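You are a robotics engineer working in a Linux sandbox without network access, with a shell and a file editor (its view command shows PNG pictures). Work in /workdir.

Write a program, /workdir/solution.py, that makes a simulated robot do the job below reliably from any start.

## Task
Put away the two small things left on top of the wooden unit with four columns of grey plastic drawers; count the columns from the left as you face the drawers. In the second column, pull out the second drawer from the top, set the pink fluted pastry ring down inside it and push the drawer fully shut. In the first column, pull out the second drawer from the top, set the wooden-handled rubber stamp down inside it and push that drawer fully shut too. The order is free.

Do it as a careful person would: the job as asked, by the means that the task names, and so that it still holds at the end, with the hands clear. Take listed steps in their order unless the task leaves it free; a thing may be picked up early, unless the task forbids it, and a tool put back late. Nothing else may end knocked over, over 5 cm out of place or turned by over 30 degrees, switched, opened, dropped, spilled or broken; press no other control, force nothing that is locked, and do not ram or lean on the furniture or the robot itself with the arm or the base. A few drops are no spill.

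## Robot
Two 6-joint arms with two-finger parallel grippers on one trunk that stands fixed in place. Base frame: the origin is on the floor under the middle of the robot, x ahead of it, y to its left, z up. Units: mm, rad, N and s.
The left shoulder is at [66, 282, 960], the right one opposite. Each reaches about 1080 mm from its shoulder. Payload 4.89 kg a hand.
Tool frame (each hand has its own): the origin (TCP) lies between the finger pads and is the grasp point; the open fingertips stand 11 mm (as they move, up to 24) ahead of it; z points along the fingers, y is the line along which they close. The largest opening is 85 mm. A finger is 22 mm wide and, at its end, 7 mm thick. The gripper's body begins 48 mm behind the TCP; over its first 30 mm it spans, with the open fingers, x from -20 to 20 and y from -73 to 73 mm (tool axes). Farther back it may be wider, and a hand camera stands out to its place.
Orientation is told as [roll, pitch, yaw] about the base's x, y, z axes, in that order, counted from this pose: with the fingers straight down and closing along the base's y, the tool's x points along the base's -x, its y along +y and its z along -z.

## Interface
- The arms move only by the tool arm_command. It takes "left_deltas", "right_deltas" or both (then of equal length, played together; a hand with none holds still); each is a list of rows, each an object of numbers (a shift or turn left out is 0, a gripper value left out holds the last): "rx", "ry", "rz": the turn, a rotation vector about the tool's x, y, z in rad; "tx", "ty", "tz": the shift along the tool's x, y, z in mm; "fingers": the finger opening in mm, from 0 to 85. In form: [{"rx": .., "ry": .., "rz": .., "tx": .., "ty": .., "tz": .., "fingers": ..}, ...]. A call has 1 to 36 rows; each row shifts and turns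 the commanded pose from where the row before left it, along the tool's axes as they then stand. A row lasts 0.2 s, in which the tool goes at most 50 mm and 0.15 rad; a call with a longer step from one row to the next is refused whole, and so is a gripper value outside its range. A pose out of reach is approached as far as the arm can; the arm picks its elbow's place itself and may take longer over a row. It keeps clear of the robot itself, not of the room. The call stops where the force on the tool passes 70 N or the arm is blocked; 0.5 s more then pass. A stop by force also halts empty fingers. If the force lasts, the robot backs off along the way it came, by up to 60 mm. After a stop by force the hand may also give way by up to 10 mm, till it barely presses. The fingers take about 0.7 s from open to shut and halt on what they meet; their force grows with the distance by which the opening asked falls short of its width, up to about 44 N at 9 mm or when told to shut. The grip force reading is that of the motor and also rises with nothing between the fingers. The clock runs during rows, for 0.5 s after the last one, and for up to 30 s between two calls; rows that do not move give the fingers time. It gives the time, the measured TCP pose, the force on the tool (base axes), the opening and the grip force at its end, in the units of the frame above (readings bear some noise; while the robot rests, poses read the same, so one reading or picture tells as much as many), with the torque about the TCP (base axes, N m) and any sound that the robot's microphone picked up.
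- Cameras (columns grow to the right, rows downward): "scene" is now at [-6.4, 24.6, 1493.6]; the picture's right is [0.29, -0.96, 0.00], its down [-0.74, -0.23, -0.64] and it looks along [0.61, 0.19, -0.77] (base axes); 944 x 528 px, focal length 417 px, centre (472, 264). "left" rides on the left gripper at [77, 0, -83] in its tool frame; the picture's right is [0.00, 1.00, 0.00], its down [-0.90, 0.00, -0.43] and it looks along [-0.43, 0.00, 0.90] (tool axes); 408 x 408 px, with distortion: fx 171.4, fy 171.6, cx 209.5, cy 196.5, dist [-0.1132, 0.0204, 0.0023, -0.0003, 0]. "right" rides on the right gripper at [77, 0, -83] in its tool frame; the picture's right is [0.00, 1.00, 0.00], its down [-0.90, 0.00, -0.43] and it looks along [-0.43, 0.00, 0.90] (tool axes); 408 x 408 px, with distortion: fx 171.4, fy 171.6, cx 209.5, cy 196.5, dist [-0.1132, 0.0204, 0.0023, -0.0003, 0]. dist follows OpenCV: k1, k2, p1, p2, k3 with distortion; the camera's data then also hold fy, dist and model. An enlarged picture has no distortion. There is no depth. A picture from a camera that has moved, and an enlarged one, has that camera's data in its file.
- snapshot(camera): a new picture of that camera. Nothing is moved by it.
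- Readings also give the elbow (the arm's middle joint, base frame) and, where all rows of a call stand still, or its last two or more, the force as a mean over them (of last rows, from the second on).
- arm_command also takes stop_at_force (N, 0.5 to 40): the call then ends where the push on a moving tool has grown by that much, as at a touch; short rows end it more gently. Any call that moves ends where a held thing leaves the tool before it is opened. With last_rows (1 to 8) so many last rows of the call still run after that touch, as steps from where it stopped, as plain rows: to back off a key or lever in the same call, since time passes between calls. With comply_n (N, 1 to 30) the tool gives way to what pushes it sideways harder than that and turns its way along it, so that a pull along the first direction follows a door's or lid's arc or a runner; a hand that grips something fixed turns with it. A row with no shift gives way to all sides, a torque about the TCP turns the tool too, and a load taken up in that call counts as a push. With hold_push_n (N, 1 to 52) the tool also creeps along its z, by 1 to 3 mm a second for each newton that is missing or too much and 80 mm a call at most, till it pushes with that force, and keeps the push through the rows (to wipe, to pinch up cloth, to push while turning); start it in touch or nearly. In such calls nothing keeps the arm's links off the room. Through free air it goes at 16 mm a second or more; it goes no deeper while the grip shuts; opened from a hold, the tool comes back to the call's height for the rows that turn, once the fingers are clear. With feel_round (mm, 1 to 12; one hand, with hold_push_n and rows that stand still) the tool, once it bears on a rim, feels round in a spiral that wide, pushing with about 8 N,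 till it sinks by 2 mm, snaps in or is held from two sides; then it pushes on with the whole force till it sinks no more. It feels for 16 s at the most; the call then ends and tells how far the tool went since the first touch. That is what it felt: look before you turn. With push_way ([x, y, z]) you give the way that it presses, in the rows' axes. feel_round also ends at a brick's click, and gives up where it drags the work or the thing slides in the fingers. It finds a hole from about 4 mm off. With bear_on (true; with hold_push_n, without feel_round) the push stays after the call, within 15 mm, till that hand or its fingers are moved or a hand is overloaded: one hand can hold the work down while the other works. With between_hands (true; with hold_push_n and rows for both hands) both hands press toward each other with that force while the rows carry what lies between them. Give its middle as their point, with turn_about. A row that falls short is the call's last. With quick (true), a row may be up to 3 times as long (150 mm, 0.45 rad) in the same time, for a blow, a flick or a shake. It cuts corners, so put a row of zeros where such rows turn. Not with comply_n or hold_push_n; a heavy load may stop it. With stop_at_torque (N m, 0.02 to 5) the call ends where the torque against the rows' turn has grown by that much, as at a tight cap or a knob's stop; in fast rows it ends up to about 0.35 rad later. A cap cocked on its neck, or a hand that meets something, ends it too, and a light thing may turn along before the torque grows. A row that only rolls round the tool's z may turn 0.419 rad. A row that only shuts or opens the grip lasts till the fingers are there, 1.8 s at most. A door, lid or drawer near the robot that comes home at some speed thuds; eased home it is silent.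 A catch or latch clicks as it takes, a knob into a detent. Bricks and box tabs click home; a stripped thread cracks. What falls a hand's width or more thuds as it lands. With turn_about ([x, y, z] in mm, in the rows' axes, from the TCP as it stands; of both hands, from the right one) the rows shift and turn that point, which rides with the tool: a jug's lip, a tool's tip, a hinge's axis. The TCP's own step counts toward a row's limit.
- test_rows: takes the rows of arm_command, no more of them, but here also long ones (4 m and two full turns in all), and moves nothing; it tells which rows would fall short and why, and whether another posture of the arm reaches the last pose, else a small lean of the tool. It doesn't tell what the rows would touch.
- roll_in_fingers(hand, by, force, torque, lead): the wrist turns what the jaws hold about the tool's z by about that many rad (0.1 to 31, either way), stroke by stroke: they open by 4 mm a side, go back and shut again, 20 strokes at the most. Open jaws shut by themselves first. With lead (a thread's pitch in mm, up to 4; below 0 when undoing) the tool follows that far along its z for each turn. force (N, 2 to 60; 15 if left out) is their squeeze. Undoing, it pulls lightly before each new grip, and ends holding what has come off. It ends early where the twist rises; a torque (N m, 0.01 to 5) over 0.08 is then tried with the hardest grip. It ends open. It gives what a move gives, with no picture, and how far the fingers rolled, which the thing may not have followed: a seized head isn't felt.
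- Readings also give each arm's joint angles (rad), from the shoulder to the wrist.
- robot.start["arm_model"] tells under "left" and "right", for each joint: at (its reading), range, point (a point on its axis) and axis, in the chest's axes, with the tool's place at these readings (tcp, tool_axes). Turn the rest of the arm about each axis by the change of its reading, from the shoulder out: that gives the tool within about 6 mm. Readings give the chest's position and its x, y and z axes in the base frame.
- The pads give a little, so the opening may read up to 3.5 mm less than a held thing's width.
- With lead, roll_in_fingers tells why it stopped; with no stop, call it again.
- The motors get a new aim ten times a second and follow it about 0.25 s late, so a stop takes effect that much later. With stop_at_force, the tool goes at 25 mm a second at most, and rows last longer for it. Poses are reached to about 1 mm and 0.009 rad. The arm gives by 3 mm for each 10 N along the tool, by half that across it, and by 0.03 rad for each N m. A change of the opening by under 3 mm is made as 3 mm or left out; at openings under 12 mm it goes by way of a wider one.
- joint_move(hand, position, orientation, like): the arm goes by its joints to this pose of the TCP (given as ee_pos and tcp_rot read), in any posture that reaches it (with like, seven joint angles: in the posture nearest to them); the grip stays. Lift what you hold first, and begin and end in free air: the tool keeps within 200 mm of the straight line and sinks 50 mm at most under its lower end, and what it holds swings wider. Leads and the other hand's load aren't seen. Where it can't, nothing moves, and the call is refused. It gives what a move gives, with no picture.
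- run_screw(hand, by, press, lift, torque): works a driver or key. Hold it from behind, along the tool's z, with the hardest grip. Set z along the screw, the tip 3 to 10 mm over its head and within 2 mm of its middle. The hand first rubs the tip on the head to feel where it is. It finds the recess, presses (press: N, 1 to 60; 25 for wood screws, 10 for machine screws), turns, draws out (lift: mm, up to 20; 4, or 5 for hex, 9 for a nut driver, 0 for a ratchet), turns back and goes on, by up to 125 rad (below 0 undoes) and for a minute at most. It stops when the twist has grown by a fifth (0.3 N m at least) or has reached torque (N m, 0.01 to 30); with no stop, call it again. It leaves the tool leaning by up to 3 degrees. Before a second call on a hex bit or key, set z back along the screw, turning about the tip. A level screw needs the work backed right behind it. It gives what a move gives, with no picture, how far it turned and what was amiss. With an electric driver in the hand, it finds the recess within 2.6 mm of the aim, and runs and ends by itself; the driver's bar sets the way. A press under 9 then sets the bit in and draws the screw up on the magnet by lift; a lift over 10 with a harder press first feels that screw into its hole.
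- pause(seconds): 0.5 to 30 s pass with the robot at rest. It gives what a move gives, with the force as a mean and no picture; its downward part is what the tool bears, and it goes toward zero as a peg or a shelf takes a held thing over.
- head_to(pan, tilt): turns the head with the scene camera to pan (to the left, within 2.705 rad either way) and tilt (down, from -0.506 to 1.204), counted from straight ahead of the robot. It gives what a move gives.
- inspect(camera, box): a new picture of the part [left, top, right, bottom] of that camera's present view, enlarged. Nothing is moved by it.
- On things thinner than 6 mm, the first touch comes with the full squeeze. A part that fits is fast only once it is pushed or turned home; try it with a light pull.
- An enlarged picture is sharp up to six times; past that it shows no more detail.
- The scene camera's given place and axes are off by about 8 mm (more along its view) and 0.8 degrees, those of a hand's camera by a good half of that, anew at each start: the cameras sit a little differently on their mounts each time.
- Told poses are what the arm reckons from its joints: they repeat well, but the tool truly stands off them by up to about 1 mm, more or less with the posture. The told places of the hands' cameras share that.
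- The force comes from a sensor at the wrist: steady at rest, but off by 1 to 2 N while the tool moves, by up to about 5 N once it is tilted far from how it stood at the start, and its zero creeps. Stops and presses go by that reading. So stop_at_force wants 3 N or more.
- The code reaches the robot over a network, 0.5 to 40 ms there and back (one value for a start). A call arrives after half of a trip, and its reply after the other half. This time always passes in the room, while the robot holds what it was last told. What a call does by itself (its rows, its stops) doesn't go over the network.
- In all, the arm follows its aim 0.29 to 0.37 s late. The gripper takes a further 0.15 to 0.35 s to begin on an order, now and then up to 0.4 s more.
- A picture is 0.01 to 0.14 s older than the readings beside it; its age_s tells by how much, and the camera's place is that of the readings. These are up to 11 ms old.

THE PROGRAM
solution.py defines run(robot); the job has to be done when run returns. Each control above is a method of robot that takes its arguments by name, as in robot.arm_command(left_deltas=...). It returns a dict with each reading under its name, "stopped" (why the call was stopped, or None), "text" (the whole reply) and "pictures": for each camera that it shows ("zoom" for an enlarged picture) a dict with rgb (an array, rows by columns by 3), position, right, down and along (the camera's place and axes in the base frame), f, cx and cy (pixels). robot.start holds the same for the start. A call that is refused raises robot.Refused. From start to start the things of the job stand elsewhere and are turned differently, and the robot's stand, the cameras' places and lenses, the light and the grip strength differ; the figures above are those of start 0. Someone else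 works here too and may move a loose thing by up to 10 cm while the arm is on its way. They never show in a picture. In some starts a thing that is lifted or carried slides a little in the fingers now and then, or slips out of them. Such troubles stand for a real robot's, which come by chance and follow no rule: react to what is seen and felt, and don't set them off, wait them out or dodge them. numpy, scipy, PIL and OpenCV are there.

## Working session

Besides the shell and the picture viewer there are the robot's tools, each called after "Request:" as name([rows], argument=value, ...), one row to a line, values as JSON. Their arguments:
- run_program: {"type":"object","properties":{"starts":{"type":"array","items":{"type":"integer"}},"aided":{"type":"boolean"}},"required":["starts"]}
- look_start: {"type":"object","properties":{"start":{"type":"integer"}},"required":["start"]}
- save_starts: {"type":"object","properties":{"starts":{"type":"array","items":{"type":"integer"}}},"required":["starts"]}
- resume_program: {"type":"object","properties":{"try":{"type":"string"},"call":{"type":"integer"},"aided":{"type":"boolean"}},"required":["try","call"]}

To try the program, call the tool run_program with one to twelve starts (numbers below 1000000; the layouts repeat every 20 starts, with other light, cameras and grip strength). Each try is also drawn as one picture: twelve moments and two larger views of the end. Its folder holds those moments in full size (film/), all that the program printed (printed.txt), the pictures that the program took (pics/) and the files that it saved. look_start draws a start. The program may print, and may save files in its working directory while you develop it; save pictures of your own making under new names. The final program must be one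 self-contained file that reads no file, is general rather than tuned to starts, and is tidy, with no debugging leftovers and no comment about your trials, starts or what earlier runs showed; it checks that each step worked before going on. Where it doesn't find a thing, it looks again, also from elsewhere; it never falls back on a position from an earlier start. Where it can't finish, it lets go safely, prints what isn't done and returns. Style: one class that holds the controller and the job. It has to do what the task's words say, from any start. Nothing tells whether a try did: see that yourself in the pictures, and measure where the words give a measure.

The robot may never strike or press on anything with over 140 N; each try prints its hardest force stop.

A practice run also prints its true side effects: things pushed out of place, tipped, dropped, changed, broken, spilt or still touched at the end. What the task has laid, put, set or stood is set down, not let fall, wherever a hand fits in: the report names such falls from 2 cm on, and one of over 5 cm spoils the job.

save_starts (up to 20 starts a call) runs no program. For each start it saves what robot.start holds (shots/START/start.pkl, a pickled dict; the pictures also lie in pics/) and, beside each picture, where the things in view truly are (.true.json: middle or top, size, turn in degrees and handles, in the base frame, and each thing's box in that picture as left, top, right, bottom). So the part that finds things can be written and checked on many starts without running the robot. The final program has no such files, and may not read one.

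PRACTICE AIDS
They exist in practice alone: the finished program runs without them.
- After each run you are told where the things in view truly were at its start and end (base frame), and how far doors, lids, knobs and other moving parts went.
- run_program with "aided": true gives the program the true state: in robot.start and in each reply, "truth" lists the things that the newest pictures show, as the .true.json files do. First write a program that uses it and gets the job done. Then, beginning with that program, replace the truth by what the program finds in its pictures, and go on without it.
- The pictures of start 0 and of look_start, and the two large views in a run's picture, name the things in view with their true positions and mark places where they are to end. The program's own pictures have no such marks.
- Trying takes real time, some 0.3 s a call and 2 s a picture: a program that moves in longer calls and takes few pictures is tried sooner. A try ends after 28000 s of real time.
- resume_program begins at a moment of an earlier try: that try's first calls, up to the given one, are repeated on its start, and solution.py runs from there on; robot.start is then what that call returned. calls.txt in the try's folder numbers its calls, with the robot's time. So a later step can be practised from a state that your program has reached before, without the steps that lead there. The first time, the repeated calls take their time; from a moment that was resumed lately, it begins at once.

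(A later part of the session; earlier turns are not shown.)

```bash
cd /workdir; cat job.py
```

```text
"""Put the pastry ring and the rubber stamp away in their drawers.

Lengths are in mm. Once the unit is found, all places are told in its frame: the origin is on
the floor under the middle of the first column's front, x runs into the unit, y to the left.
"""
from itertools import product

import cv2
import numpy as np
from scipy.ndimage import map_coordinates
from scipy.optimize import least_squares
from scipy.spatial.transform import Rotation

UP = np.array([0.0, 0.0, 1.0])
FINGERS_DOWN = np.diag([-1.0, 1.0, -1.0])
SIDE = {"left": 1, "right": -1}

# The unit and its drawers.
TOP, DEPTH, COLUMN_PITCH, DRAWER_PITCH = 712.0, 460.0, 335.0, 99.3
LEFT_END, RIGHT_END, FRONT_X, BOARD = 177.0, -1182.0, 5.0, 18.0
HANDLE_X, HANDLE_Z, RIM_Z, DRAWER_FLOOR = -4.0, 540.0, 561.0, 492.0
STACK_SIZE = np.array([330.0, 260.0, 230.0])

# The two things.
RING_RADIUS, RING_HEIGHT = 31.0, 30.0
KNOB_RADIUS = 15.4
BLOCK_MIDDLE, BLOCK_HALF = np.array([0.0, 0.0, -50.3]), np.array([29.8, 14.4, 8.4])  # from the knob
STAMP_RESTS = ((62.0, 0, 0), (57.5, 36, 0), (16.0, 89, 0), (15.3, 0, 108))  # knob height, roll, pitch
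GRIP_WIDTH = {"ring": 2 * RING_RADIUS, "stamp": 2 * KNOB_RADIUS}
OPENING = {"ring": 85.0, "stamp": 56.0}
LIFT, HOVER = 30.0, 90.0


class PutAway:
    """Controller and job: open a drawer, set a thing down in it, shut it."""

    JOBS = (("ring", "right", 1), ("stamp", "left", 0))

    def __init__(self, robot):
        self.robot = robot
        self.state = robot.start
        self.frame = (np.eye(3), np.zeros(3))        # the unit's axes and origin, for the arms
        self.head_frame = (np.eye(3), np.zeros(3))   # the same as the head camera sees them
        self.lens_shift = {"left": np.zeros(3), "right": np.zeros(3)}
        self.overview = None                         # the head camera's whole picture
        self.stack = None                            # (x, y, yaw) of the letter trays
        self.opened = {}                             # column: how far its drawer is out
        corners = BLOCK_HALF * [(1, 1, -1), (1, -1, -1), (1, -1, 1), (-1, -1, 1), (-1, 1, 1), (-1, 1, -1)]
        self.block_outline = self.pieces(list(zip(corners, np.roll(corners, 1, 0))), 8)

    # ------------------------------------------------------------------ frames

    @staticmethod
    def grid(*axes):
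        return np.array(list(product(*axes)), float)

    @staticmethod
    def unit_vector(v):
        return v / np.maximum(np.linalg.norm(v, axis=-1, keepdims=True), 1e-9)

    @staticmethod
    def placed(points, poses):
        """Model points under poses (x, y, z, roll, pitch, yaw)."""
        poses = np.asarray(poses, float)
        turn = Rotation.from_euler("xyz", poses[..., 3:]).as_matrix()
        return np.asarray(points, float) @ np.swapaxes(turn, -1, -2) + poses[..., None, :3]

    @staticmethod
    def standing(xy_yaw, z=0.0):
        """Full poses of something that stands level at (x, y, yaw)."""
        poses = np.zeros(np.shape(xy_yaw)[:-1] + (6,))
        poses[..., [0, 1, 5]] = xy_yaw
        poses[..., 2] = z
        return poses

    @staticmethod
    def shifted(frame, pose):
        """The frame that has this pose within the given one."""
        axes, origin = frame
        return axes @ Rotation.from_euler("xyz", pose[3:]).as_matrix(), origin + axes @ pose[:3]

    @staticmethod
    def facing(lean, spin=0.0, heading=0.0):
        """Tool axes: fingers down, spun about themselves, leant towards a heading (degrees)."""
        angles = np.stack(np.broadcast_arrays(heading, -lean, spin), -1)
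        return Rotation.from_euler("ZYZ", angles, degrees=True).as_matrix() @ FINGERS_DOWN

    # ------------------------------------------------------------------ motion

    def pose(self, hand):
        axes, origin = self.frame
        turn = Rotation.from_euler("xyz", self.state[f"{hand}_tcp_rot"]).as_matrix()
        return (self.state[f"{hand}_ee_pos"] - origin) @ axes, axes.T @ turn @ FINGERS_DOWN

    def width(self, hand):
        return self.state[f"{hand}_width"]

    @staticmethod
    def path(poses, step=40.0):
        """Points and axes along straight legs through the poses, one row apart."""
        points, axes = [poses[0][0]], [poses[0][1]]
        for (p, a), (q, b) in zip(poses, poses[1:]):
            turn = Rotation.from_matrix(a.T @ b).as_rotvec()
            rows = int(max(np.linalg.norm(q - p) / step, np.linalg.norm(turn) / 0.12)) + 1
            share = np.arange(1, rows + 1)[:, None] / rows
            points.extend(p + share * (q - p))
            axes.extend(a @ Rotation.from_rotvec(share * turn).as_matrix())
        return np.array(points), np.array(axes)

    def drive(self, hand, *poses, step=40.0, **options):
        """Go through the poses; returns why the arm stopped early, or None."""
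        points, axes = self.path([self.pose(hand), *poses], step)
        rows = []
        for p, a, q, b in zip(points, axes, points[1:], axes[1:]):
            values = [*(a.T @ (q - p)), *Rotation.from_matrix(a.T @ b).as_rotvec()]
            rows.append(dict(zip(("tx", "ty", "tz", "rx", "ry", "rz"), map(float, values))))
        for first in range(0, len(rows), 36):
            chunk = {f"{hand}_deltas": rows[first:first + 36]}
            self.state = self.robot.arm_command(**chunk, **options)
            if self.state["stopped"]:
                return self.state["stopped"]
        return None

    def go(self, hand, *poses, **options):
        """Like drive, through free air: the hand has to arrive."""
        stopped = self.drive(hand, *poses, **options)
        if not stopped and np.linalg.norm(self.pose(hand)[0] - poses[-1][0]) > 2.5:
            stopped = self.drive(hand, poses[-1], **options)
        if stopped or np.linalg.norm(self.pose(hand)[0] - poses[-1][0]) > 8:
            raise RuntimeError(f"the {hand} hand did not arrive ({stopped or 'out of reach'})")

    def grip(self, hand, opening):
        self.state = self.robot.arm_command(**{f"{hand}_deltas": [{"fingers": float(opening)}]})
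        return self.width(hand)

    def back_off(self, hand, distance):
        point, axes = self.pose(hand)
        self.go(hand, (point - distance * axes[:, 2], axes), step=25)

    def travel(self, hand, goal):
        """Go to a pose by the shortest of a few ways that keeps clear of everything."""
        start = self.pose(hand)
        (x0, y0, z0), (x1, y1, z1) = start[0], goal[0]
        high, front = max(z0, z1, TOP + 130), min(x0, x1, -130)
        above = [(np.array([x0, y0, high]), start[1]), (np.array([x1, y1, high]), goal[1])]
        before = [(np.array([front, y0, high]), start[1]), (np.array([front, y1, high]), goal[1])]
        level = (np.array([front, (y0 + y1) / 2, high]), self.facing(10))
        ways = [[], above[:1], above[1:], above, [above[0], *before, above[1]],
                [above[0], level, above[1]], [above[0], before[0], level, before[1], above[1]]]
        paths = [self.path([start, *way, goal], 20) for way in ways]
        rooms = [self.clearance(hand, *path, self.width(hand), headroom=85) for path in paths]
        wanted = np.minimum(rooms[0][[0, -1]].min(0), 20)
        best = int(np.argmax([min((room - wanted).min(), -3) for room in rooms]))
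        if rooms[best][:, :-1].min() < -10:
            raise RuntimeError(f"there is no clear way for the {hand} hand")
        self.go(hand, *ways[best], goal)

    def rest_pose(self, hand):
        """Out of the head camera's view, with plain floor behind the fingertips."""
        axes, origin = self.frame
        return ([330.0, 560.0 * SIDE[hand], 980.0] - origin) @ axes, axes.T @ self.facing(-30)

    # ------------------------------------------------------------------ arm model

    def arm_balls(self, hand, points, axes):
        """Balls round the forearm and wrist at these tool poses, and the joints' slack."""
        model, side = self.robot.start["arm_model"][hand], SIDE[hand]
        base = np.add(model["point"][0], self.robot.start["chest position"])
        upper, fore, offset, wrist, tool = 425.0, 392.0, 127.0, 100.0, 242.0
        turn, origin = self.frame
        points, axes = points @ turn.T + origin, turn @ axes
        along = axes[..., 2]
        last = points - tool * along
        dx, dy = last[..., 0] - base[0], last[..., 1] - base[1]
        spread = np.maximum(np.hypot(dx, dy), offset)
        swing = np.arctan2(dy, dx) + side * np.arcsin(offset / spread)
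        ahead = np.stack([np.cos(swing), np.sin(swing), 0 * swing], -1)
        left = np.cross(UP, ahead)
        link = self.unit_vector(np.cross(along, left))
        middle = last - wrist * link
        first = middle + side * offset * left
        out, up = ((first - base) * ahead).sum(-1), first[..., 2] - base[2]
        span = np.hypot(out, up)
        bend = np.arccos(np.clip((span**2 - upper**2 - fore**2) / (2 * upper * fore), -1, 1))
        lift = np.arctan2(out, up) - np.arctan2(fore * np.sin(bend), upper + fore * np.cos(bend))
        elbow = base + upper * (np.sin(lift)[..., None] * ahead + np.cos(lift)[..., None] * UP)
        pitch = lift + bend + np.arctan2(link[..., 2], (link * ahead).sum(-1))
        roll = np.arctan2((link * axes[..., 1]).sum(-1), -(link * axes[..., 0]).sum(-1))
        limits = np.array(model["range"])
        slack = np.min([upper + fore - 12 - span, spread - offset - 30,
                        300 * (limits[1, 1] - lift), 300 * (limits[3, 1] - bend),
                        300 * (limits[4, 1] - pitch), 300 * (limits[6, 1] - 0.2 - abs(roll)),
                        300 * (0.9 - abs((along * left).sum(-1)))], axis=0)
        balls = [first + share * (elbow - first) for share in (0, 0.2, 0.4, 0.6, 0.8, 1)]
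        balls += [(first + middle) / 2, middle, (middle + last) / 2, last]
        return (np.stack(balls, -2) - origin) @ turn, np.array([65, 55, 55, 55, 60, 75, 55, 68, 55, 65]), slack

    @staticmethod
    def gripper_balls(opening):
        """Balls (x, y, z, radius) round the gripper and its camera, in the tool's frame."""
        half = opening / 2
        ahead = np.sqrt(57.0**2 - (half - 5) ** 2) - 43
        finger = [(-7, half + 4, ahead + 6, 5), (7, half + 4, ahead + 6, 5),
                  (0, half + 6, ahead - 12, 12), (0, half + 18, ahead - 36, 15),
                  (0, half / 2 + 36, -55, 17), (0, 52, -78, 20)]
        body = [(0, 0, -80, 36), (0, 0, -110, 42), (0, 0, -150, 45), (0, 0, -195, 50),
                (85, 0, -99, 30), (55, 0, -125, 22)]
        return np.array(finger + [(x, -y, z, r) for x, y, z, r in finger] + body)

    def obstacles(self):
        """Boxes (place, low corner, high corner) that the arms keep out of."""
        turn, origin = self.frame
        robot = np.r_[(-origin @ turn)[:2], -np.arctan2(turn[1, 0], turn[0, 0])]
        unit = np.zeros(3)
        boxes = [(robot, (-120, -560, 740), (170, 560, 797)),                  # mounting plate
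                 (unit, (-2000, -2000, -100), (2000, 2000, 0)),                # floor
                 (unit, (DEPTH + 20, -2000, 0), (DEPTH + 200, 2000, 2500)),    # wall
                 (unit, (30, LEFT_END + 20, 0), (DEPTH + 100, 1000, 1060)),    # drying rack
                 (unit, (HANDLE_X, RIGHT_END, 0), (DEPTH, LEFT_END, TOP))]
        if self.stack is not None:
            low = (-STACK_SIZE[0] / 2, -STACK_SIZE[1] / 2, TOP)
            boxes.append((self.stack, low, low + STACK_SIZE))
        for column, out in self.opened.items():
            drawer, low = np.array([-out, -column * COLUMN_PITCH, 0]), DRAWER_FLOOR - 5
            boxes += [(drawer, (0, -156, low), (out, 156, DRAWER_FLOOR)),
                      (drawer, (HANDLE_X, -156, low), (20, 156, RIM_Z)),
                      (drawer, (0, -156, low), (out, -138, RIM_Z)),
                      (drawer, (0, 138, low), (out, 156, RIM_Z))]
        return boxes

    def clearance(self, hand, points, axes, opening, headroom=0):
        """For each tool pose, the joints' slack and the distance from each obstacle.

        With headroom, the last entry is the distance from things of that height on the unit.
        """
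        boxes = self.obstacles()
        if headroom:
            boxes.append((np.zeros(3), (0, RIGHT_END, TOP), (DEPTH, LEFT_END, TOP + headroom)))
        axes = np.broadcast_to(axes, points.shape + (3,))
        centres, radii, slack = self.arm_balls(hand, points, axes)
        gripper = self.gripper_balls(opening)
        fitted = points[..., None, :] + gripper[:, :3] @ np.swapaxes(axes, -1, -2)
        centres, radii = np.concatenate([centres, fitted], -2), np.r_[radii, gripper[:, 3]]
        room = [slack]
        for (x, y, yaw), low, high in boxes:
            local = (centres - [x, y, 0]) @ Rotation.from_euler("z", yaw).as_matrix()
            beyond = np.maximum(np.subtract(low, local), np.subtract(local, high))
            distance = np.linalg.norm(np.maximum(beyond, 0), axis=-1)
            room.append((distance + np.minimum(beyond.max(-1), 0) - radii).min(-1))
        return np.stack(room, -1)

    # ------------------------------------------------------------------ pictures

    def look(self, camera, box):
        """A part of a camera's view without distortion, with the camera's place and axes."""
        reply = self.robot.inspect(camera=camera, box=[int(v) for v in box])
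        picture = dict(reply["pictures"]["zoom"])
        axes, origin = self.head_frame if camera == "scene" else self.frame
        picture["position"] = (picture["position"] - origin) @ axes
        for name in ("right", "down", "along"):
            picture[name] = picture[name] @ axes
        if camera != "scene":
            picture["position"] += self.pose(camera)[1] @ self.lens_shift[camera]
        picture["hidden"] = self.behind_fingers(picture, camera)
        return picture

    def behind_fingers(self, picture, camera):
        """The pixels that a hand's own gripper fills."""
        mask = np.zeros(picture["rgb"].shape[:2], np.uint8)
        if camera != "scene":
            point, axes = self.pose(camera)
            balls = self.gripper_balls(self.width(camera))[:13]
            centres = point + balls[:, :3] @ axes.T
            radii = picture["f"] * balls[:, 3] / ((centres - picture["position"]) @ picture["along"])
            for (u, v), radius in zip(self.project(picture, centres), radii):
                cv2.circle(mask, (int(u), int(v)), int(radius), 1, -1)
        return mask > 0

    def look_ahead(self, hand, half, lower=0):
        """The middle of a hand camera's view, enlarged."""
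        lens = self.robot.start["pictures"][hand]
        u, v = lens["cx"], lens["cy"] + lower
        return self.look(hand, [u - half, v - half, u + half, v + half])

    @staticmethod
    def project(picture, points):
        rays = points - picture["position"]
        scale = picture["f"] / np.maximum(rays @ picture["along"], 1.0)
        return np.stack([picture["cx"] + scale * (rays @ picture["right"]),
                         picture["cy"] + scale * (rays @ picture["down"])], -1)
< truncated lines 292-590 >
... * COLUMN_PITCH
            floors.append((DRAWER_FLOOR, self.grid(np.arange(15 - out, 100, 3), across)))
        for level, places in floors:
            pixels = self.project(picture, np.c_[places, np.full(len(places), level + 30)])
            near = np.linalg.norm(places - picture["position"][:2], axis=1) < 1.5 * picture["f"]
            shown = near & ((pixels > 0) & (pixels < picture["rgb"].shape[1::-1])).all(1)
            if shown.any():
                yield level, places[shown]

    @staticmethod
    def agree(one, other, within=12):
        return bool(one and other and np.linalg.norm(one["point"] - other["point"]) < within
                    and abs(one["axis"] @ other["axis"]) > 0.93)

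    def spot(self, thing, picture, expected=None):
        """The best sighting of the thing on the unit's top or in an open drawer, or None."""
        find = self.spot_ring if thing == "ring" else self.spot_stamp
        least, best = 0.43, None
        for level, places in self.surfaces(picture):
            for match, point, axis in find(picture, level, places):
                seen = {"point": point, "axis": axis, "level": level, "match": match}
                match += 0.1 * self.agree(seen, expected, 18)
                if match > least:
                    least, best = match, seen
        return best

    def survey(self):
        """Find the unit and the letter trays with the head camera, both arms out of its way."""
        for hand in SIDE:
            point, axes = self.pose(hand)
            self.go(hand, (np.minimum(point, [480, np.inf, np.inf]), axes), self.rest_pose(hand))
        height, width = self.robot.start["pictures"]["scene"]["rgb"].shape[:2]
        for pan, tilt in ((0.0, 0.8), (0.25, 0.7), (-0.25, 0.9)):
            self.state = self.robot.head_to(pan=pan, tilt=tilt)
            pose, match = self.spot_unit(self.look("scene", (0, 0, width, height)))
            if match > 0.3:
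                break
        else:
            raise RuntimeError("the drawer unit was not found")
        self.head_frame = self.shifted(self.head_frame, pose)
        self.frame = self.shifted(self.frame, self.standing(pose[[0, 1, 5]]))
        self.overview = self.look("scene", (0, 0, width, height))
        self.stack = self.spot_stack(self.overview)

    def views(self, hand, column):
        """Pictures of the top and of the open drawer: the head camera's first, then the hand's."""
        self.travel(hand, self.rest_pose(hand))
        middle = -column * COLUMN_PITCH
        strips = sorted(np.arange(-20, RIGHT_END, -480), key=lambda y: abs(y - middle))
        regions = [self.grid([-10, DEPTH], [y - 260, y + 260], [TOP, TOP + 80]) for y in strips]
        regions.insert(1, self.grid([-300, 20], [middle - 170, middle + 170], [DRAWER_FLOOR, RIM_Z]))
        limit = self.overview["rgb"].shape[1::-1]
        for region in regions:
            pixels = np.clip(self.project(self.overview, region), 0, limit)
            if np.ptp(pixels, axis=0).min() > 20:
                yield self.look("scene", [*pixels.min(0), *pixels.max(0)])
        for x, y, z, lean in ((-90, 0, 700, 5), (-60, 0, 900, 20), (-90, -220, 900, 20), (-90, 120, 980, 30)):
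            pose = (np.array([x, middle + y, z], float), self.facing(lean))
            if self.clearance(hand, *pose, self.width(hand)).min() > 5:
                self.travel(hand, pose)
                yield self.look_ahead(hand, 140, lower=-30)

    def search(self, thing, hand, column):
        for picture in self.views(hand, column):
            seen = self.spot(thing, picture)
            if seen:
                return seen
        raise RuntimeError(f"the {thing} was not found")

    # ------------------------------------------------------------------ the drawers

    def pushing_pose(self, column, out):
        """The shut fingertips on the handle of a drawer that is this far out."""
        axes = self.facing(np.interp(out, [80, 160], [38, 14]))
        corner = np.array([HANDLE_X - out, -column * COLUMN_PITCH, HANDLE_Z])
        return corner - axes @ [-11, 0, 24], axes

    def press_home(self, hand, column):
        """Ease the drawer onto its stop; returns how far out it was felt to halt, or None."""
        stopped = self.drive(hand, self.pushing_pose(column, -15), step=3, stop_at_force=10)
        out = self.pushing_pose(column, 0)[0][0] - self.pose(hand)[0][0]
        self.back_off(hand, 60)
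        return out if stopped else None

    def settle_frame(self, hand, column):
        """Make the unit's place exact with a close look at the column and a touch of the handle."""
        y = -column * COLUMN_PITCH
        for point in ((-120, y, 680), (-140, y - 30 * SIDE[hand], 720), (-110, y, 700)):
            self.grip(hand, 48)
            self.travel(hand, (np.array(point, float), self.facing(45)))
            place, match = self.spot_column(self.look_ahead(hand, 150, lower=-20), column)
            if match < 0.35:
                continue
            self.frame = self.shifted(self.frame, self.standing(place))
            self.grip(hand, 0)
            self.travel(hand, self.pushing_pose(column, 20))
            out = self.press_home(hand, column)
            if out is not None and out < 12:
                self.frame = self.shifted(self.frame, self.standing([-out, 0, 0]))
                return
        raise RuntimeError("its drawer was not made out from close by")

    def pull(self, hand, column, out, widths):
        """Close the fingers on the drawer's front and draw it out that far."""
        if not widths[0] < self.grip(hand, 0) < widths[1]:
            return False
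        start, axes = self.pose(hand)
        before = self.opened.get(column, 0)
        stopped = self.drive(hand, (start - [out - before, 0, 0], axes), step=15)
        self.opened[column] = before + start[0] - self.pose(hand)[0][0]
        return not stopped and widths[0] < self.width(hand) < widths[1]

    def open_drawer(self, hand, column):
        """Pinch handle and rim for the first part of the way, then hold the front from above."""
        y = -column * COLUMN_PITCH
        flat, steep = self.facing(62, 90 * SIDE[hand]), self.facing(10, 90 * SIDE[hand])
        pinch, hold = np.array([-9, y, 553.0]), np.array([4.5, y, 556.0])
        out = 240
        while out > 160 and min(self.clearance(hand, hold - [out, 0, 0], steep, 56).min(),
                                self.clearance(hand, *self.pushing_pose(column, out + 25), 0).min()) < 5:
            out -= 10
        self.grip(hand, 48)
        self.travel(hand, (pinch - 60 * flat[:, 2], flat))
        self.go(hand, (pinch - 25 * flat[:, 2], flat))
        self.drive(hand, (pinch, flat), step=5, stop_at_force=8)
        done = self.pull(hand, column, 90, (29, 38))
        self.grip(hand, 56 if done else 48)
        if done:
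            self.go(hand, (hold - [self.opened[column], 0, 0], steep))
            done = self.pull(hand, column, out, (12, 26))
            self.grip(hand, 56)
        self.back_off(hand, 70)
        if not done:
            self.shut_drawer(hand, column)
        return done

    def shut_drawer(self, hand, column):
        """Push the drawer with the fingertips until it meets its stop; true if that is at home."""
        out = self.opened.setdefault(column, 0)
        self.grip(hand, 0)
        point, axes = self.pushing_pose(column, out + 25)
        self.travel(hand, (point + 70 * UP, axes))
        if self.drive(hand, (point, axes), step=10, stop_at_force=10):
            self.back_off(hand, 60)
            self.opened[column] += 30
            return False
        self.drive(hand, *[self.pushing_pose(column, o) for o in (160, 80, 25) if o < out], step=12)
        left = self.press_home(hand, column)
        if left is not None and left < 2.5:
            del self.opened[column]
            return True
        self.opened[column] = out if left is None else left
        return False

    # ------------------------------------------------------------------ the things

    def route(self, seen, column, axes, spot):
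        """Tool points from taking the thing to setting it down, over the top or the drawer all along."""
        along = axes[..., 2]
        point, level = seen["point"], seen["level"]
        drop = 24 * abs(along[..., 2]) + 11 * abs(axes[..., 2, 0]) + 5
        depth = np.maximum(4, (level + drop - point[2]) / abs(along[..., 2]))
        y = -column * COLUMN_PITCH
        way = [point[:2], (spot, y)]
        if level == TOP:
            edge = min(point[0], 20)
            way[1:1] = [(edge, point[1]), (edge, np.clip(point[1], y - 90, y + 90))]
        floor = point[2] - level + DRAWER_FLOOR
        places = [point, *[(*xy, point[2] + LIFT) for xy in way], (spot, y, floor)]
        return np.array(places) - (depth[..., None] * along)[..., None, :]

    def plan(self, thing, seen, hand, column, bearing=0):
        """The hand's axes and the place in the drawer that leave the most room on the whole way."""
        upright = abs(seen["axis"][2]) > 0.9
        spins = (0, -25, 25) if thing == "stamp" and upright else (0,)
        lean, spin, heading = self.grid(np.arange(-35, 56, 10), spins, np.arange(-135, 136, 10)).T
        axes = self.facing(lean, spin, heading)
        awkward = 0.3 * ((lean - 15) / 30) ** 2 + 0.3 * ((heading - bearing) / 90) ** 2 + 0.2 * abs(spin) / 25
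        if not upright:
            awkward += 30 * (axes[:, :, 1] @ seen["axis"]) ** 2
        least, best = 100, None
        for spot in (-110, -90, -70):
            stops = self.route(seen, column, axes, spot)
            clear = HOVER * axes[:, None, :, 2]
            stops = np.concatenate([stops[:, :1] - clear, stops, stops[:, -1:] - clear], 1)
            points = np.concatenate([stops] + [stops[:, :-1] + s * np.diff(stops, axis=1) for s in (0.33, 0.67)], 1)
            room = self.clearance(hand, points, axes[:, None], OPENING[thing]).min(1)
            cost = awkward + np.exp(-np.maximum(room, -50) / 10).sum(1) + 100 * (room.min(1) < -2)
            if cost.min() < least:
                least, best = cost.min(), (axes[cost.argmin()], spot)
        return best

    def close_in(self, thing, seen, hand, column):
        """Bring the hand over the thing until a look from there finds it in place."""
        bearings = [0, 70, -70]
        for _ in range(9):
            plan, now = self.plan(thing, seen, hand, column, bearings[0]), None
            if plan:
                axes, spot = plan
                self.travel(hand, (self.route(seen, column, axes, spot)[0] - HOVER * axes[:, 2], axes))
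                now = self.spot(thing, self.look_ahead(hand, 110, lower=-20), seen)
                if self.agree(now, seen):
                    return axes, self.route(now, column, axes, spot)
            if not now:
                now = self.search(thing, hand, column)
                if not plan and self.agree(now, seen):
                    raise RuntimeError(f"the {hand} hand cannot get at it")
                bearings.append(bearings.pop(0))
            seen = now
        raise RuntimeError("it was not found where it had been seen")

    def holds(self, hand):
        return self.width(hand) > 8 and self.state[f"{hand}_finger_force"] > 8

    def set_down(self, hand, height):
        """Lower the hand till the thing touches, as it should with the TCP at this height."""
        for _ in range(3):
            point, axes = self.pose(hand)
            self.drive(hand, (np.r_[point[:2], height - 15], axes), step=4, stop_at_force=4)
            reached = self.pose(hand)[0][2]
            if not self.holds(hand):
                return False
            if reached < height + 3 or reached > point[2] - 3:
                break
        return reached < height + 30

    def transfer(self, thing, seen, hand, column):
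        """Take the thing and set it down in the drawer; false if it was missed or lost."""
        self.grip(hand, OPENING[thing])
        axes, route = self.close_in(thing, seen, hand, column)
        self.go(hand, (route[0] - 50 * axes[:, 2], axes), step=20)
        done = False
        if not self.drive(hand, (route[0], axes), step=5, stop_at_force=5):
            if abs(self.grip(hand, 0) - GRIP_WIDTH[thing]) < 4.5:
                way = [*route[1:-1], route[-1] + LIFT * UP]
                self.drive(hand, *[(point, axes) for point in way], step=20)
                done = self.holds(hand) and self.set_down(hand, route[-1][2])
            self.grip(hand, OPENING[thing])
        self.back_off(hand, HOVER)
        return done

    # ------------------------------------------------------------------ the job

    def stow(self, thing, seen, hand, column):
        """Go on until the thing has been set down and is seen to be in the open drawer."""
        for _ in range(8):
            done = self.transfer(thing, seen, hand, column)
            seen = (self.spot(thing, self.look_ahead(hand, 110, lower=-20))
                    or self.search(thing, hand, column))
            if done and seen["level"] == DRAWER_FLOOR:
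                return
        raise RuntimeError("it could not be set down in its drawer")

    def put_away(self, thing, hand, column):
        self.calibrate(hand)
        seen = self.search(thing, hand, column)
        self.settle_frame(hand, column)
        if not any(self.open_drawer(hand, column) for _ in range(3)):
            raise RuntimeError("its drawer did not open")
        self.stow(thing, seen, hand, column)

    def leave_drawer(self, hand, column):
        if column in self.opened and not any(self.shut_drawer(hand, column) for _ in range(3)):
            raise RuntimeError("it did not come home")

    def withdraw(self, hand):
        self.travel(hand, self.rest_pose(hand))

    def let_go(self, thing, hand):
        """Set down the thing if the hand still has it, and open the fingers."""
        if self.holds(hand):
            self.set_down(hand, DRAWER_FLOOR + 25)
        if self.width(hand) > 5:
            self.grip(hand, max(self.width(hand), OPENING[thing]))

    def attempt(self, missing, step, *arguments):
        """Do a step; if it fails, say what is left undone and why."""
        try:
            step(*arguments)
        except (RuntimeError, self.robot.Refused) as trouble:
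            print(f"Not done: {missing}: {trouble}")
            return False
        return True

    def run(self):
        if not self.attempt("putting the ring and the stamp away", self.survey):
            return
        for thing, hand, column in self.JOBS:
            if not self.attempt(f"putting the {thing} away", self.put_away, thing, hand, column):
                self.attempt(f"letting go with the {hand} hand", self.let_go, thing, hand)
            self.attempt(f"shutting the {thing}'s drawer", self.leave_drawer, hand, column)
            self.attempt(f"withdrawing the {hand} hand", self.withdraw, hand)


def run(robot):
    PutAway(robot).run()
```

```bash
cd /workdir; sed -n 288,600p job.py
```

```text
        scale = picture["f"] / np.maximum(rays @ picture["along"], 1.0)
        return np.stack([picture["cx"] + scale * (rays @ picture["right"]),
                         picture["cy"] + scale * (rays @ picture["down"])], -1)

    @staticmethod
    def ground(picture, pixel, height):
        """The point at this height that a pixel shows."""
        ray = (picture["along"] + (pixel[0] - picture["cx"]) / picture["f"] * picture["right"]
               + (pixel[1] - picture["cy"]) / picture["f"] * picture["down"])
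        return picture["position"] + ray * (height - picture["position"][2]) / min(ray[2], -1e-3)

    @staticmethod
    def sample(image, pixels):
        return map_coordinates(image, [pixels[..., 1], pixels[..., 0]], order=1)

    @staticmethod
    def log_colours(picture, blur):
        return np.log(cv2.GaussianBlur(picture["rgb"].astype(np.float32), (0, 0), blur) + 10)

    def edge_field(self, picture, blur):
        """Colour edges as (cos, sin) of twice their normal's angle, with a length under 1."""
        gy, gx = np.gradient(self.log_colours(picture, blur) * blur, axis=(0, 1))
        xx, yy, xy = (gx * gx).mean(-1), (gy * gy).mean(-1), (gx * gy).mean(-1)
        strength = np.sqrt(xx + yy) + 1e-6
        scale = strength * (strength + 0.02)
        return (xx - yy) / scale, 2 * xy / scale

    def edge_match(self, field, pixels, normals):
        nx, ny = normals[..., 0], normals[..., 1]
        return (self.sample(field[0], pixels) * (nx * nx - ny * ny)
                + self.sample(field[1], pixels) * 2 * nx * ny)

    def outline(self, picture, ends):
        """Pixels and normals of edge pieces, given as pairs of points that follow each other."""
        pixels = self.project(picture, ends)
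        way = self.unit_vector(pixels[..., 1::2, :] - pixels[..., ::2, :])
        return pixels[..., ::2, :], way[..., ::-1] * [1, -1]

    def pieces(self, lines, spacing):
        """Short edge pieces spread along straight lines."""
        ends = []
        for a, b in np.array(lines, float):
            count = max(2, int(np.linalg.norm(b - a) / spacing))
            for share in (np.arange(count) + 0.5) / count:
                ends += [a + share * (b - a), a + share * (b - a) + self.unit_vector(b - a)]
        return np.array(ends)

    def rate_edges(self, picture, model, candidates, blur):
        """How well the model's edges lie on the picture's, for each candidate."""
        field = self.edge_field(picture, blur)
        return np.concatenate([
            self.edge_match(field, *self.outline(picture, model(part))).mean(-1)
            for part in np.array_split(candidates, len(candidates) // 4000 + 1)])

    def fit_edges(self, picture, field, model, start, spread, reaches):
        """Draw the model's edges onto the picture's; returns its parameters and the match."""
        found = start = np.array(start, float)
        for reach in reaches:
            pixels, normals = self.outline(picture, model(found))
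            offsets = np.linspace(-reach, reach, 41)
            tried = pixels[:, None] + offsets[:, None] * normals[:, None]
            match = self.edge_match(field, tried, normals[:, None])
            match *= 1 - 0.15 * (offsets / reach) ** 2
            targets = tried[np.arange(len(tried)), match.argmax(1)]
            weights = match.max(1) > 0.25

            def misfit(values):
                apart = ((self.outline(picture, model(values))[0] - targets) * normals).sum(1)
                return np.r_[apart * weights, (values - start) / spread]

            found = least_squares(misfit, found, loss="cauchy", f_scale=reach / 4, x_scale=spread,
                                  ftol=1e-4).x
        return found, self.edge_match(field, *self.outline(picture, model(found))).mean()

    def fit_blob(self, picture, blob, corners, height):
        """Place (x, y, yaw) of a convex body whose outline is the blob's, and the misfit in mm."""
        angles = np.linspace(0, 2 * np.pi, 24, endpoint=False)
        ways = np.array([np.cos(angles), np.sin(angles)])
        extents = (blob @ ways).max(0) + 0.5
        centre = self.ground(picture, (blob.min(0) + blob.max(0)) / 2, height)

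        def misfit(place):
            pixels = self.project(picture, self.placed(corners, self.standing(place, height)))
            return (pixels @ ways).max(0) - extents

        fits = [least_squares(misfit, [centre[0], centre[1], yaw], loss="soft_l1",
                              x_scale=[10, 10, 0.1]) for yaw in np.arange(4) * np.pi / 4]
        best = min(fits, key=lambda fit: fit.cost)
        size = (centre - picture["position"]) @ picture["along"] / picture["f"]
        return best.x, np.abs(best.fun).mean() * abs(size)

    @staticmethod
    def blobs(mask, gap=1):
        """Pixels of the mask's largest patches; parts less than gap pixels apart count as one."""
        mask = cv2.morphologyEx(mask.astype(np.uint8), cv2.MORPH_OPEN, np.ones((3, 3), np.uint8))
        labels = cv2.connectedComponents(cv2.dilate(mask, np.ones((gap, gap), np.uint8)))[1] * mask
        areas = np.bincount(labels.ravel())[1:]
        return [np.argwhere(labels == index + 1)[:, ::-1].astype(float)
                for index in np.argsort(-areas)[:3] if areas[index] > 30]

    @staticmethod
    def pixels_per_mm(picture, level, places):
        return picture["f"] / np.median(np.linalg.norm(
            np.c_[places, np.full(len(places), level)] - picture["position"], axis=1))

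    # ------------------------------------------------------------------ finding things

    def calibrate(self, hand):
        """Find how the hand's camera sits on its mount from where it sees the finger pads."""
        picture = self.look_ahead(hand, 105, lower=55)
        point, axes = self.pose(hand)
        inner = self.width(hand) / 2
        outer, tip, heel = inner + 7.5, 11.0, -26.5
        pad = np.array([[(11, outer, tip - 3), (11, outer, heel)], [(11, inner + 1, tip - 3), (11, inner + 1, heel)],
                        [(-11, inner, tip - 3), (-11, inner, heel)], [(9, inner, tip), (-9, inner, tip)],
                        [(10.5, inner, tip - 0.5), (10.5, outer, tip - 0.5)], [(11, inner, heel), (11, outer, heel)]])
        ends = self.pieces([*pad, *(pad * [1, -1, 1])], 1.5)

        def model(shift):
            return point + (ends - shift[..., None, :]) @ axes.T

        across = np.arange(-18, 19, 1.5)
        shifts = self.grid(across, across, np.arange(-26, 27, 2))
        rough = shifts[self.rate_edges(picture, model, shifts, 2.0).argmax()]
        shift, match = self.fit_edges(picture, self.edge_field(picture, 1.0), model, rough, [3, 3, 3], (5, 3, 2))
        if match > 0.4:
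            self.lens_shift[hand] = self.lens_shift[hand] + shift
        return match

    def frame_lines(self, columns):
        """Edges of the unit's wooden frame round these columns."""
        posts = COLUMN_PITCH * (0.5 - np.arange(columns[0], columns[-1] + 2))
        left, right = posts[0] + BOARD / 2, posts[-1] - BOARD / 2
        lines = [[(FRONT_X, y + s * BOARD / 2, 90), (FRONT_X, y + s * BOARD / 2, TOP - 22)]
                 for y in posts for s in (-1, 1)]
        return lines + [[(FRONT_X, left, z), (FRONT_X, right, z)] for z in (TOP - 1, TOP - 19.5, 54)]

    def drawer_lines(self, column, rows):
        """Lower edges of the drawers' handles, rims and fronts; row 0 is the second from the top."""
        y, lines = -column * COLUMN_PITCH, []
        for drop in DRAWER_PITCH * np.array(rows):
            for x, z, half in ((-3, 530.5, 55), (5, 553, 110), (19, 488, 100)):
                lines.append([(x, y - half, z - drop), (x, y + half, z - drop)])
        return lines

    def spot_unit(self, picture):
        """The unit's full pose in a picture of the head camera, and how sure that is."""
        colours = self.log_colours(picture, 1.5)
        warmth = colours[..., 0] - colours[..., 2]
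        middles = -COLUMN_PITCH * np.arange(4)
        posts = COLUMN_PITCH * (0.5 - np.arange(5))
        heights, along = np.linspace(130, 620, 6), np.linspace(RIGHT_END + 20, LEFT_END - 20, 30)
        wood = np.r_[self.grid([0], posts, heights), self.grid([5, 30], along, [TOP]), self.grid([0], along, [70])]
        grey = np.r_[self.grid([5], (middles[:, None] + [-115, 0, 115]).ravel(), heights),
                     self.grid([0], along, [650]), self.grid([0], [LEFT_END + 70], heights)]
        places = self.grid(np.arange(500, 1101, 15), np.arange(-100, 701, 12), np.radians(np.arange(-24, 25, 2)))
        contrast = np.concatenate([
            self.sample(warmth, self.project(picture, self.placed(wood, part))).mean(-1)
            - self.sample(warmth, self.project(picture, self.placed(grey, part))).mean(-1)
            for part in np.array_split(self.standing(places), 20)])
        corners = [(0, LEFT_END, TOP), (DEPTH, LEFT_END, TOP), (DEPTH, RIGHT_END, TOP), (0, RIGHT_END, TOP)]
        ends = self.pieces(self.frame_lines(range(4)) + list(zip(corners, corners[1:])), 20)
        return self.fit_edges(picture, self.edge_field(picture, 1.0), lambda pose: self.placed(ends, pose), self.standing(places[contrast.argmax()]),
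                              [15, 15, 10, 0.015, 0.015, 0.03], (8, 5, 3, 2, 1.5))

    def spot_column(self, picture, column):
        """The unit's place from a close picture of one column, and how sure that is."""
        handle = np.array([0, -column * COLUMN_PITCH, HANDLE_Z])
        ends = self.pieces(self.frame_lines([column]) + self.drawer_lines(column, (-1, 0, 1)), 8)

        def model(pose):
            return self.placed(ends - handle, pose) + handle

        steps = np.arange(-63, 64, 3)
        poses = self.standing(self.grid(steps, steps, np.radians([-2, 0, 2])))
        rough = poses[self.rate_edges(picture, model, poses, 1.5).argmax()]
        pose, match = self.fit_edges(picture, self.edge_field(picture, 1.0), model, rough, [5, 5, 1, 0.004, 0.004, 0.02], (5, 3, 2))
        origin = self.placed([-handle], self.standing(pose[[0, 1, 5]]))[0] + handle
        return np.array([origin[0], origin[1], pose[5]]), match

    def spot_stack(self, picture):
        """Place of the black letter trays, the one tall thing on the unit's top."""
        light = self.log_colours(picture, 1.0).max(-1)
        top = self.grid([20, DEPTH], [RIGHT_END + 50, LEFT_END - 50], [TOP, TOP + STACK_SIZE[2]])
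        region = np.zeros(light.shape, np.uint8)
        cv2.fillConvexPoly(region, cv2.convexHull(self.project(picture, top).astype(np.int32)), 1)
        dark = (light < np.percentile(light[region > 0], 70) - 0.8) & (region > 0)
        corners = self.grid(*np.outer(STACK_SIZE / 2, [-1, 1]))
        for blob in self.blobs(dark):
            place, misfit = self.fit_blob(picture, blob, corners, TOP + STACK_SIZE[2] / 2)
            if misfit < 20:
                return place
        return None

    def spot_ring(self, picture, level, places):
        """Likely rings on a surface at this level, as (match, middle, axis)."""
        red, green, blue = np.moveaxis(self.log_colours(picture, 1.0), -1, 0)
        purple = (red + blue) / 2 - green
        pink = (purple - np.median(purple) > 0.12) & (red - green > 0.1) & (red > np.log(55))
        gap = int(25 * self.pixels_per_mm(picture, level, places)) + 1
        angles = np.linspace(0, 2 * np.pi, 36, endpoint=False)
        rims = np.array([(RING_RADIUS * np.cos(a), RING_RADIUS * np.sin(a), s * RING_HEIGHT / 2)
                         for a in angles for s in (-1, 1)])
        for blob, on_edge in product(self.blobs(pink & ~picture["hidden"], gap), (False, True)):
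            height = level + (RING_RADIUS if on_edge else RING_HEIGHT / 2)
            (x, y, yaw), misfit = self.fit_blob(picture, blob, rims[:, ::-1] if on_edge else rims, height)
            if np.linalg.norm(places - [x, y], axis=1).min() < 25:
                axis = np.array([np.cos(yaw), np.sin(yaw), 0]) if on_edge else UP
                yield 1 / (1 + misfit / 2), np.array([x, y, height]), axis

    def handle_edges(self, picture, knob, axis):
        """Outline of the stamp's handle, whose axis runs from the knob towards the block."""
        sight = self.unit_vector(knob - picture["position"])
        across = axis - sight * (axis * sight).sum(-1, keepdims=True)
        taper = np.arccos(0.32 / np.maximum(np.linalg.norm(across, axis=-1, keepdims=True), 0.32))
        flank, neck = np.linspace(5, 22, 4), np.linspace(29, 38, 3)
        angles = np.concatenate([taper + (2 * np.pi - 2 * taper) * np.linspace(0, 1, 20),
                                 taper * np.repeat([1, -1], 4),
                                 0 * taper + np.repeat([1.57, -1.57], 3)], -1)
        offsets = np.r_[np.zeros(20), flank, flank, neck, neck][:, None]
        radii = np.maximum(KNOB_RADIUS - 0.32 * offsets, 7 + 0.07 * (offsets - 26))
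        first = self.unit_vector(across)[..., None, :]
        second = np.cross(sight[..., None, :], first)
        cos, sin = np.cos(angles)[..., None], np.sin(angles)[..., None]
        points = knob[..., None, :] + offsets * axis[..., None, :] + radii * (cos * first + sin * second)
        ends = np.stack([points, points + cos * second - sin * first], -2)
        return ends.reshape(ends.shape[:-3] + (2 * len(offsets), 3))

    def stamp_edges(self, picture, poses):
        """Outlines of the stamp's handle and of its block, for poses of the knob."""
        turn = Rotation.from_euler("xyz", poses[..., 3:]).as_matrix()
        camera = (picture["position"] - poses[..., None, :3]) @ turn - BLOCK_MIDDLE
        block = self.placed(BLOCK_MIDDLE + np.sign(camera) * self.block_outline, poses)
        return self.handle_edges(picture, poses[..., :3], -turn[..., 2]), block

    def covered(self, picture, poses, ends):
        """Which of the stamp's edge pieces lie behind its own knob or block."""
        turn = Rotation.from_euler("xyz", poses[..., 3:]).as_matrix()
        points = (ends[..., ::2, :] - poses[..., None, :3]) @ turn
        rays = self.unit_vector(picture["position"] - ends[..., ::2, :]) @ turn + 1e-9
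        nearest = points - rays * np.minimum((points * rays).sum(-1, keepdims=True), 0)
        middle, half = (BLOCK_MIDDLE - points) / rays, (BLOCK_HALF - 0.5) / abs(rays)
        in_block = np.maximum((middle - half).max(-1), 0) < (middle + half).min(-1)
        return in_block | (np.linalg.norm(nearest, axis=-1) < KNOB_RADIUS - 0.5)

    def round_places(self, picture, field, wooden, centres):
        """The few of these points where something of the knob's colour and outline shows."""
        centres = centres[self.sample(wooden, self.project(picture, centres)) > 0.5]
        sight = self.unit_vector(centres - picture["position"])
        circles = self.handle_edges(picture, centres, sight + 0.01 * picture["right"])[:, :40]
        rating = self.edge_match(field, *self.outline(picture, circles)).mean(-1)
        rating *= self.plain_wood(picture, wooden, centres, circles) ** 2
        found = []
        while len(found) < 12 and rating.max(initial=0) > 0.12:
            found.append(centres[rating.argmax()])
            rating[np.linalg.norm(centres - found[-1], axis=1) < 10] = 0
        return np.reshape(found, (-1, 3))

    def plain_wood(self, picture, wooden, knobs, edges):
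        """The share of a knob's face that has the look of smooth, light wood."""
        rim = edges[..., :40:2, :] - knobs[..., None, :]
        inside = knobs[..., None, :] + np.concatenate([0.35 * rim, 0.7 * rim], -2)
        return self.sample(wooden, self.project(picture, inside)).mean(-1)

    def spot_stamp(self, picture, level, places):
        """Likely stamps on a surface at this level, as (match, knob, axis from there)."""
        size = self.pixels_per_mm(picture, level, places)
        blur = max(1.0, 1.2 * size)
        coarse, fine = [np.where(picture["hidden"], 0, self.edge_field(picture, b)) for b in (blur, 1.0)]
        red, green, blue = np.moveaxis(self.log_colours(picture, 1.0), -1, 0)
        wooden = ((red - blue > 0.15) & (green - blue > 0.06) & ((red - green > 0.06) | (red > np.log(255))) & (red > np.log(55))
                  & (np.hypot(*np.gradient(green)) * size < 0.08) & ~picture["hidden"]).astype(np.float32)
        nudges = self.standing(self.grid((-3, 0, 3), (-3, 0, 3), np.radians(np.arange(0, 360, 10))))

        def rate(poses):
            handle, block = self.stamp_edges(picture, poses)
            parts = [np.where(self.covered(picture, poses, ends), 0.35,
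                              self.edge_match(coarse, *self.outline(picture, ends))).mean(-1)
                     for ends in (handle, block)]
            return np.sqrt(np.maximum(parts, 0).prod(0)) * self.plain_wood(picture, wooden, poses[..., :3], handle)

        for height, roll, pitch in STAMP_RESTS:
            rest = np.array([0, 0, level + height, np.radians(roll), np.radians(pitch), 0])

            def model(place):
                return np.concatenate(self.stamp_edges(picture, rest + self.standing(place)))

            rough = []
            for knob in self.round_places(picture, coarse, wooden, places @ np.eye(2, 3) + rest[:3]):
                poses = rest + nudges + np.r_[knob[:2], np.zeros(4)]
                rating = rate(poses)
                rough.append((rating.max(), *poses[rating.argmax(), [0, 1, 5]]))
            for _, *start in sorted(rough)[-2:]:
                place = self.fit_edges(picture, fine, model, start, [3, 3, 0.2], (3 * size, 2 * size, 1.5))[0]
                pose = rest + self.standing(place)
                yield rate(pose), pose[:3], Rotation.from_euler("xyz", pose[3:]).apply(-UP)

    def surfaces(self, picture):
        """The unit's top and the open drawers' floors: their level and the places in view."""
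        floors = [(TOP, self.grid(np.arange(-5, DEPTH, 3), np.arange(RIGHT_END, LEFT_END, 3)))]
        for column, out in self.opened.items():
            across = np.arange(-140, 141, 3) - column * COLUMN_PITCH
            floors.append((DRAWER_FLOOR, self.grid(np.arange(15 - out, 100, 3), across)))
        for level, places in floors:
            pixels = self.project(picture, np.c_[places, np.full(len(places), level + 30)])
            near = np.linalg.norm(places - picture["position"][:2], axis=1) < 1.5 * picture["f"]
            shown = near & ((pixels > 0) & (pixels < picture["rgb"].shape[1::-1])).all(1)
            if shown.any():
                yield level, places[shown]

    @staticmethod
    def agree(one, other, within=12):
        return bool(one and other and np.linalg.norm(one["point"] - other["point"]) < within
```

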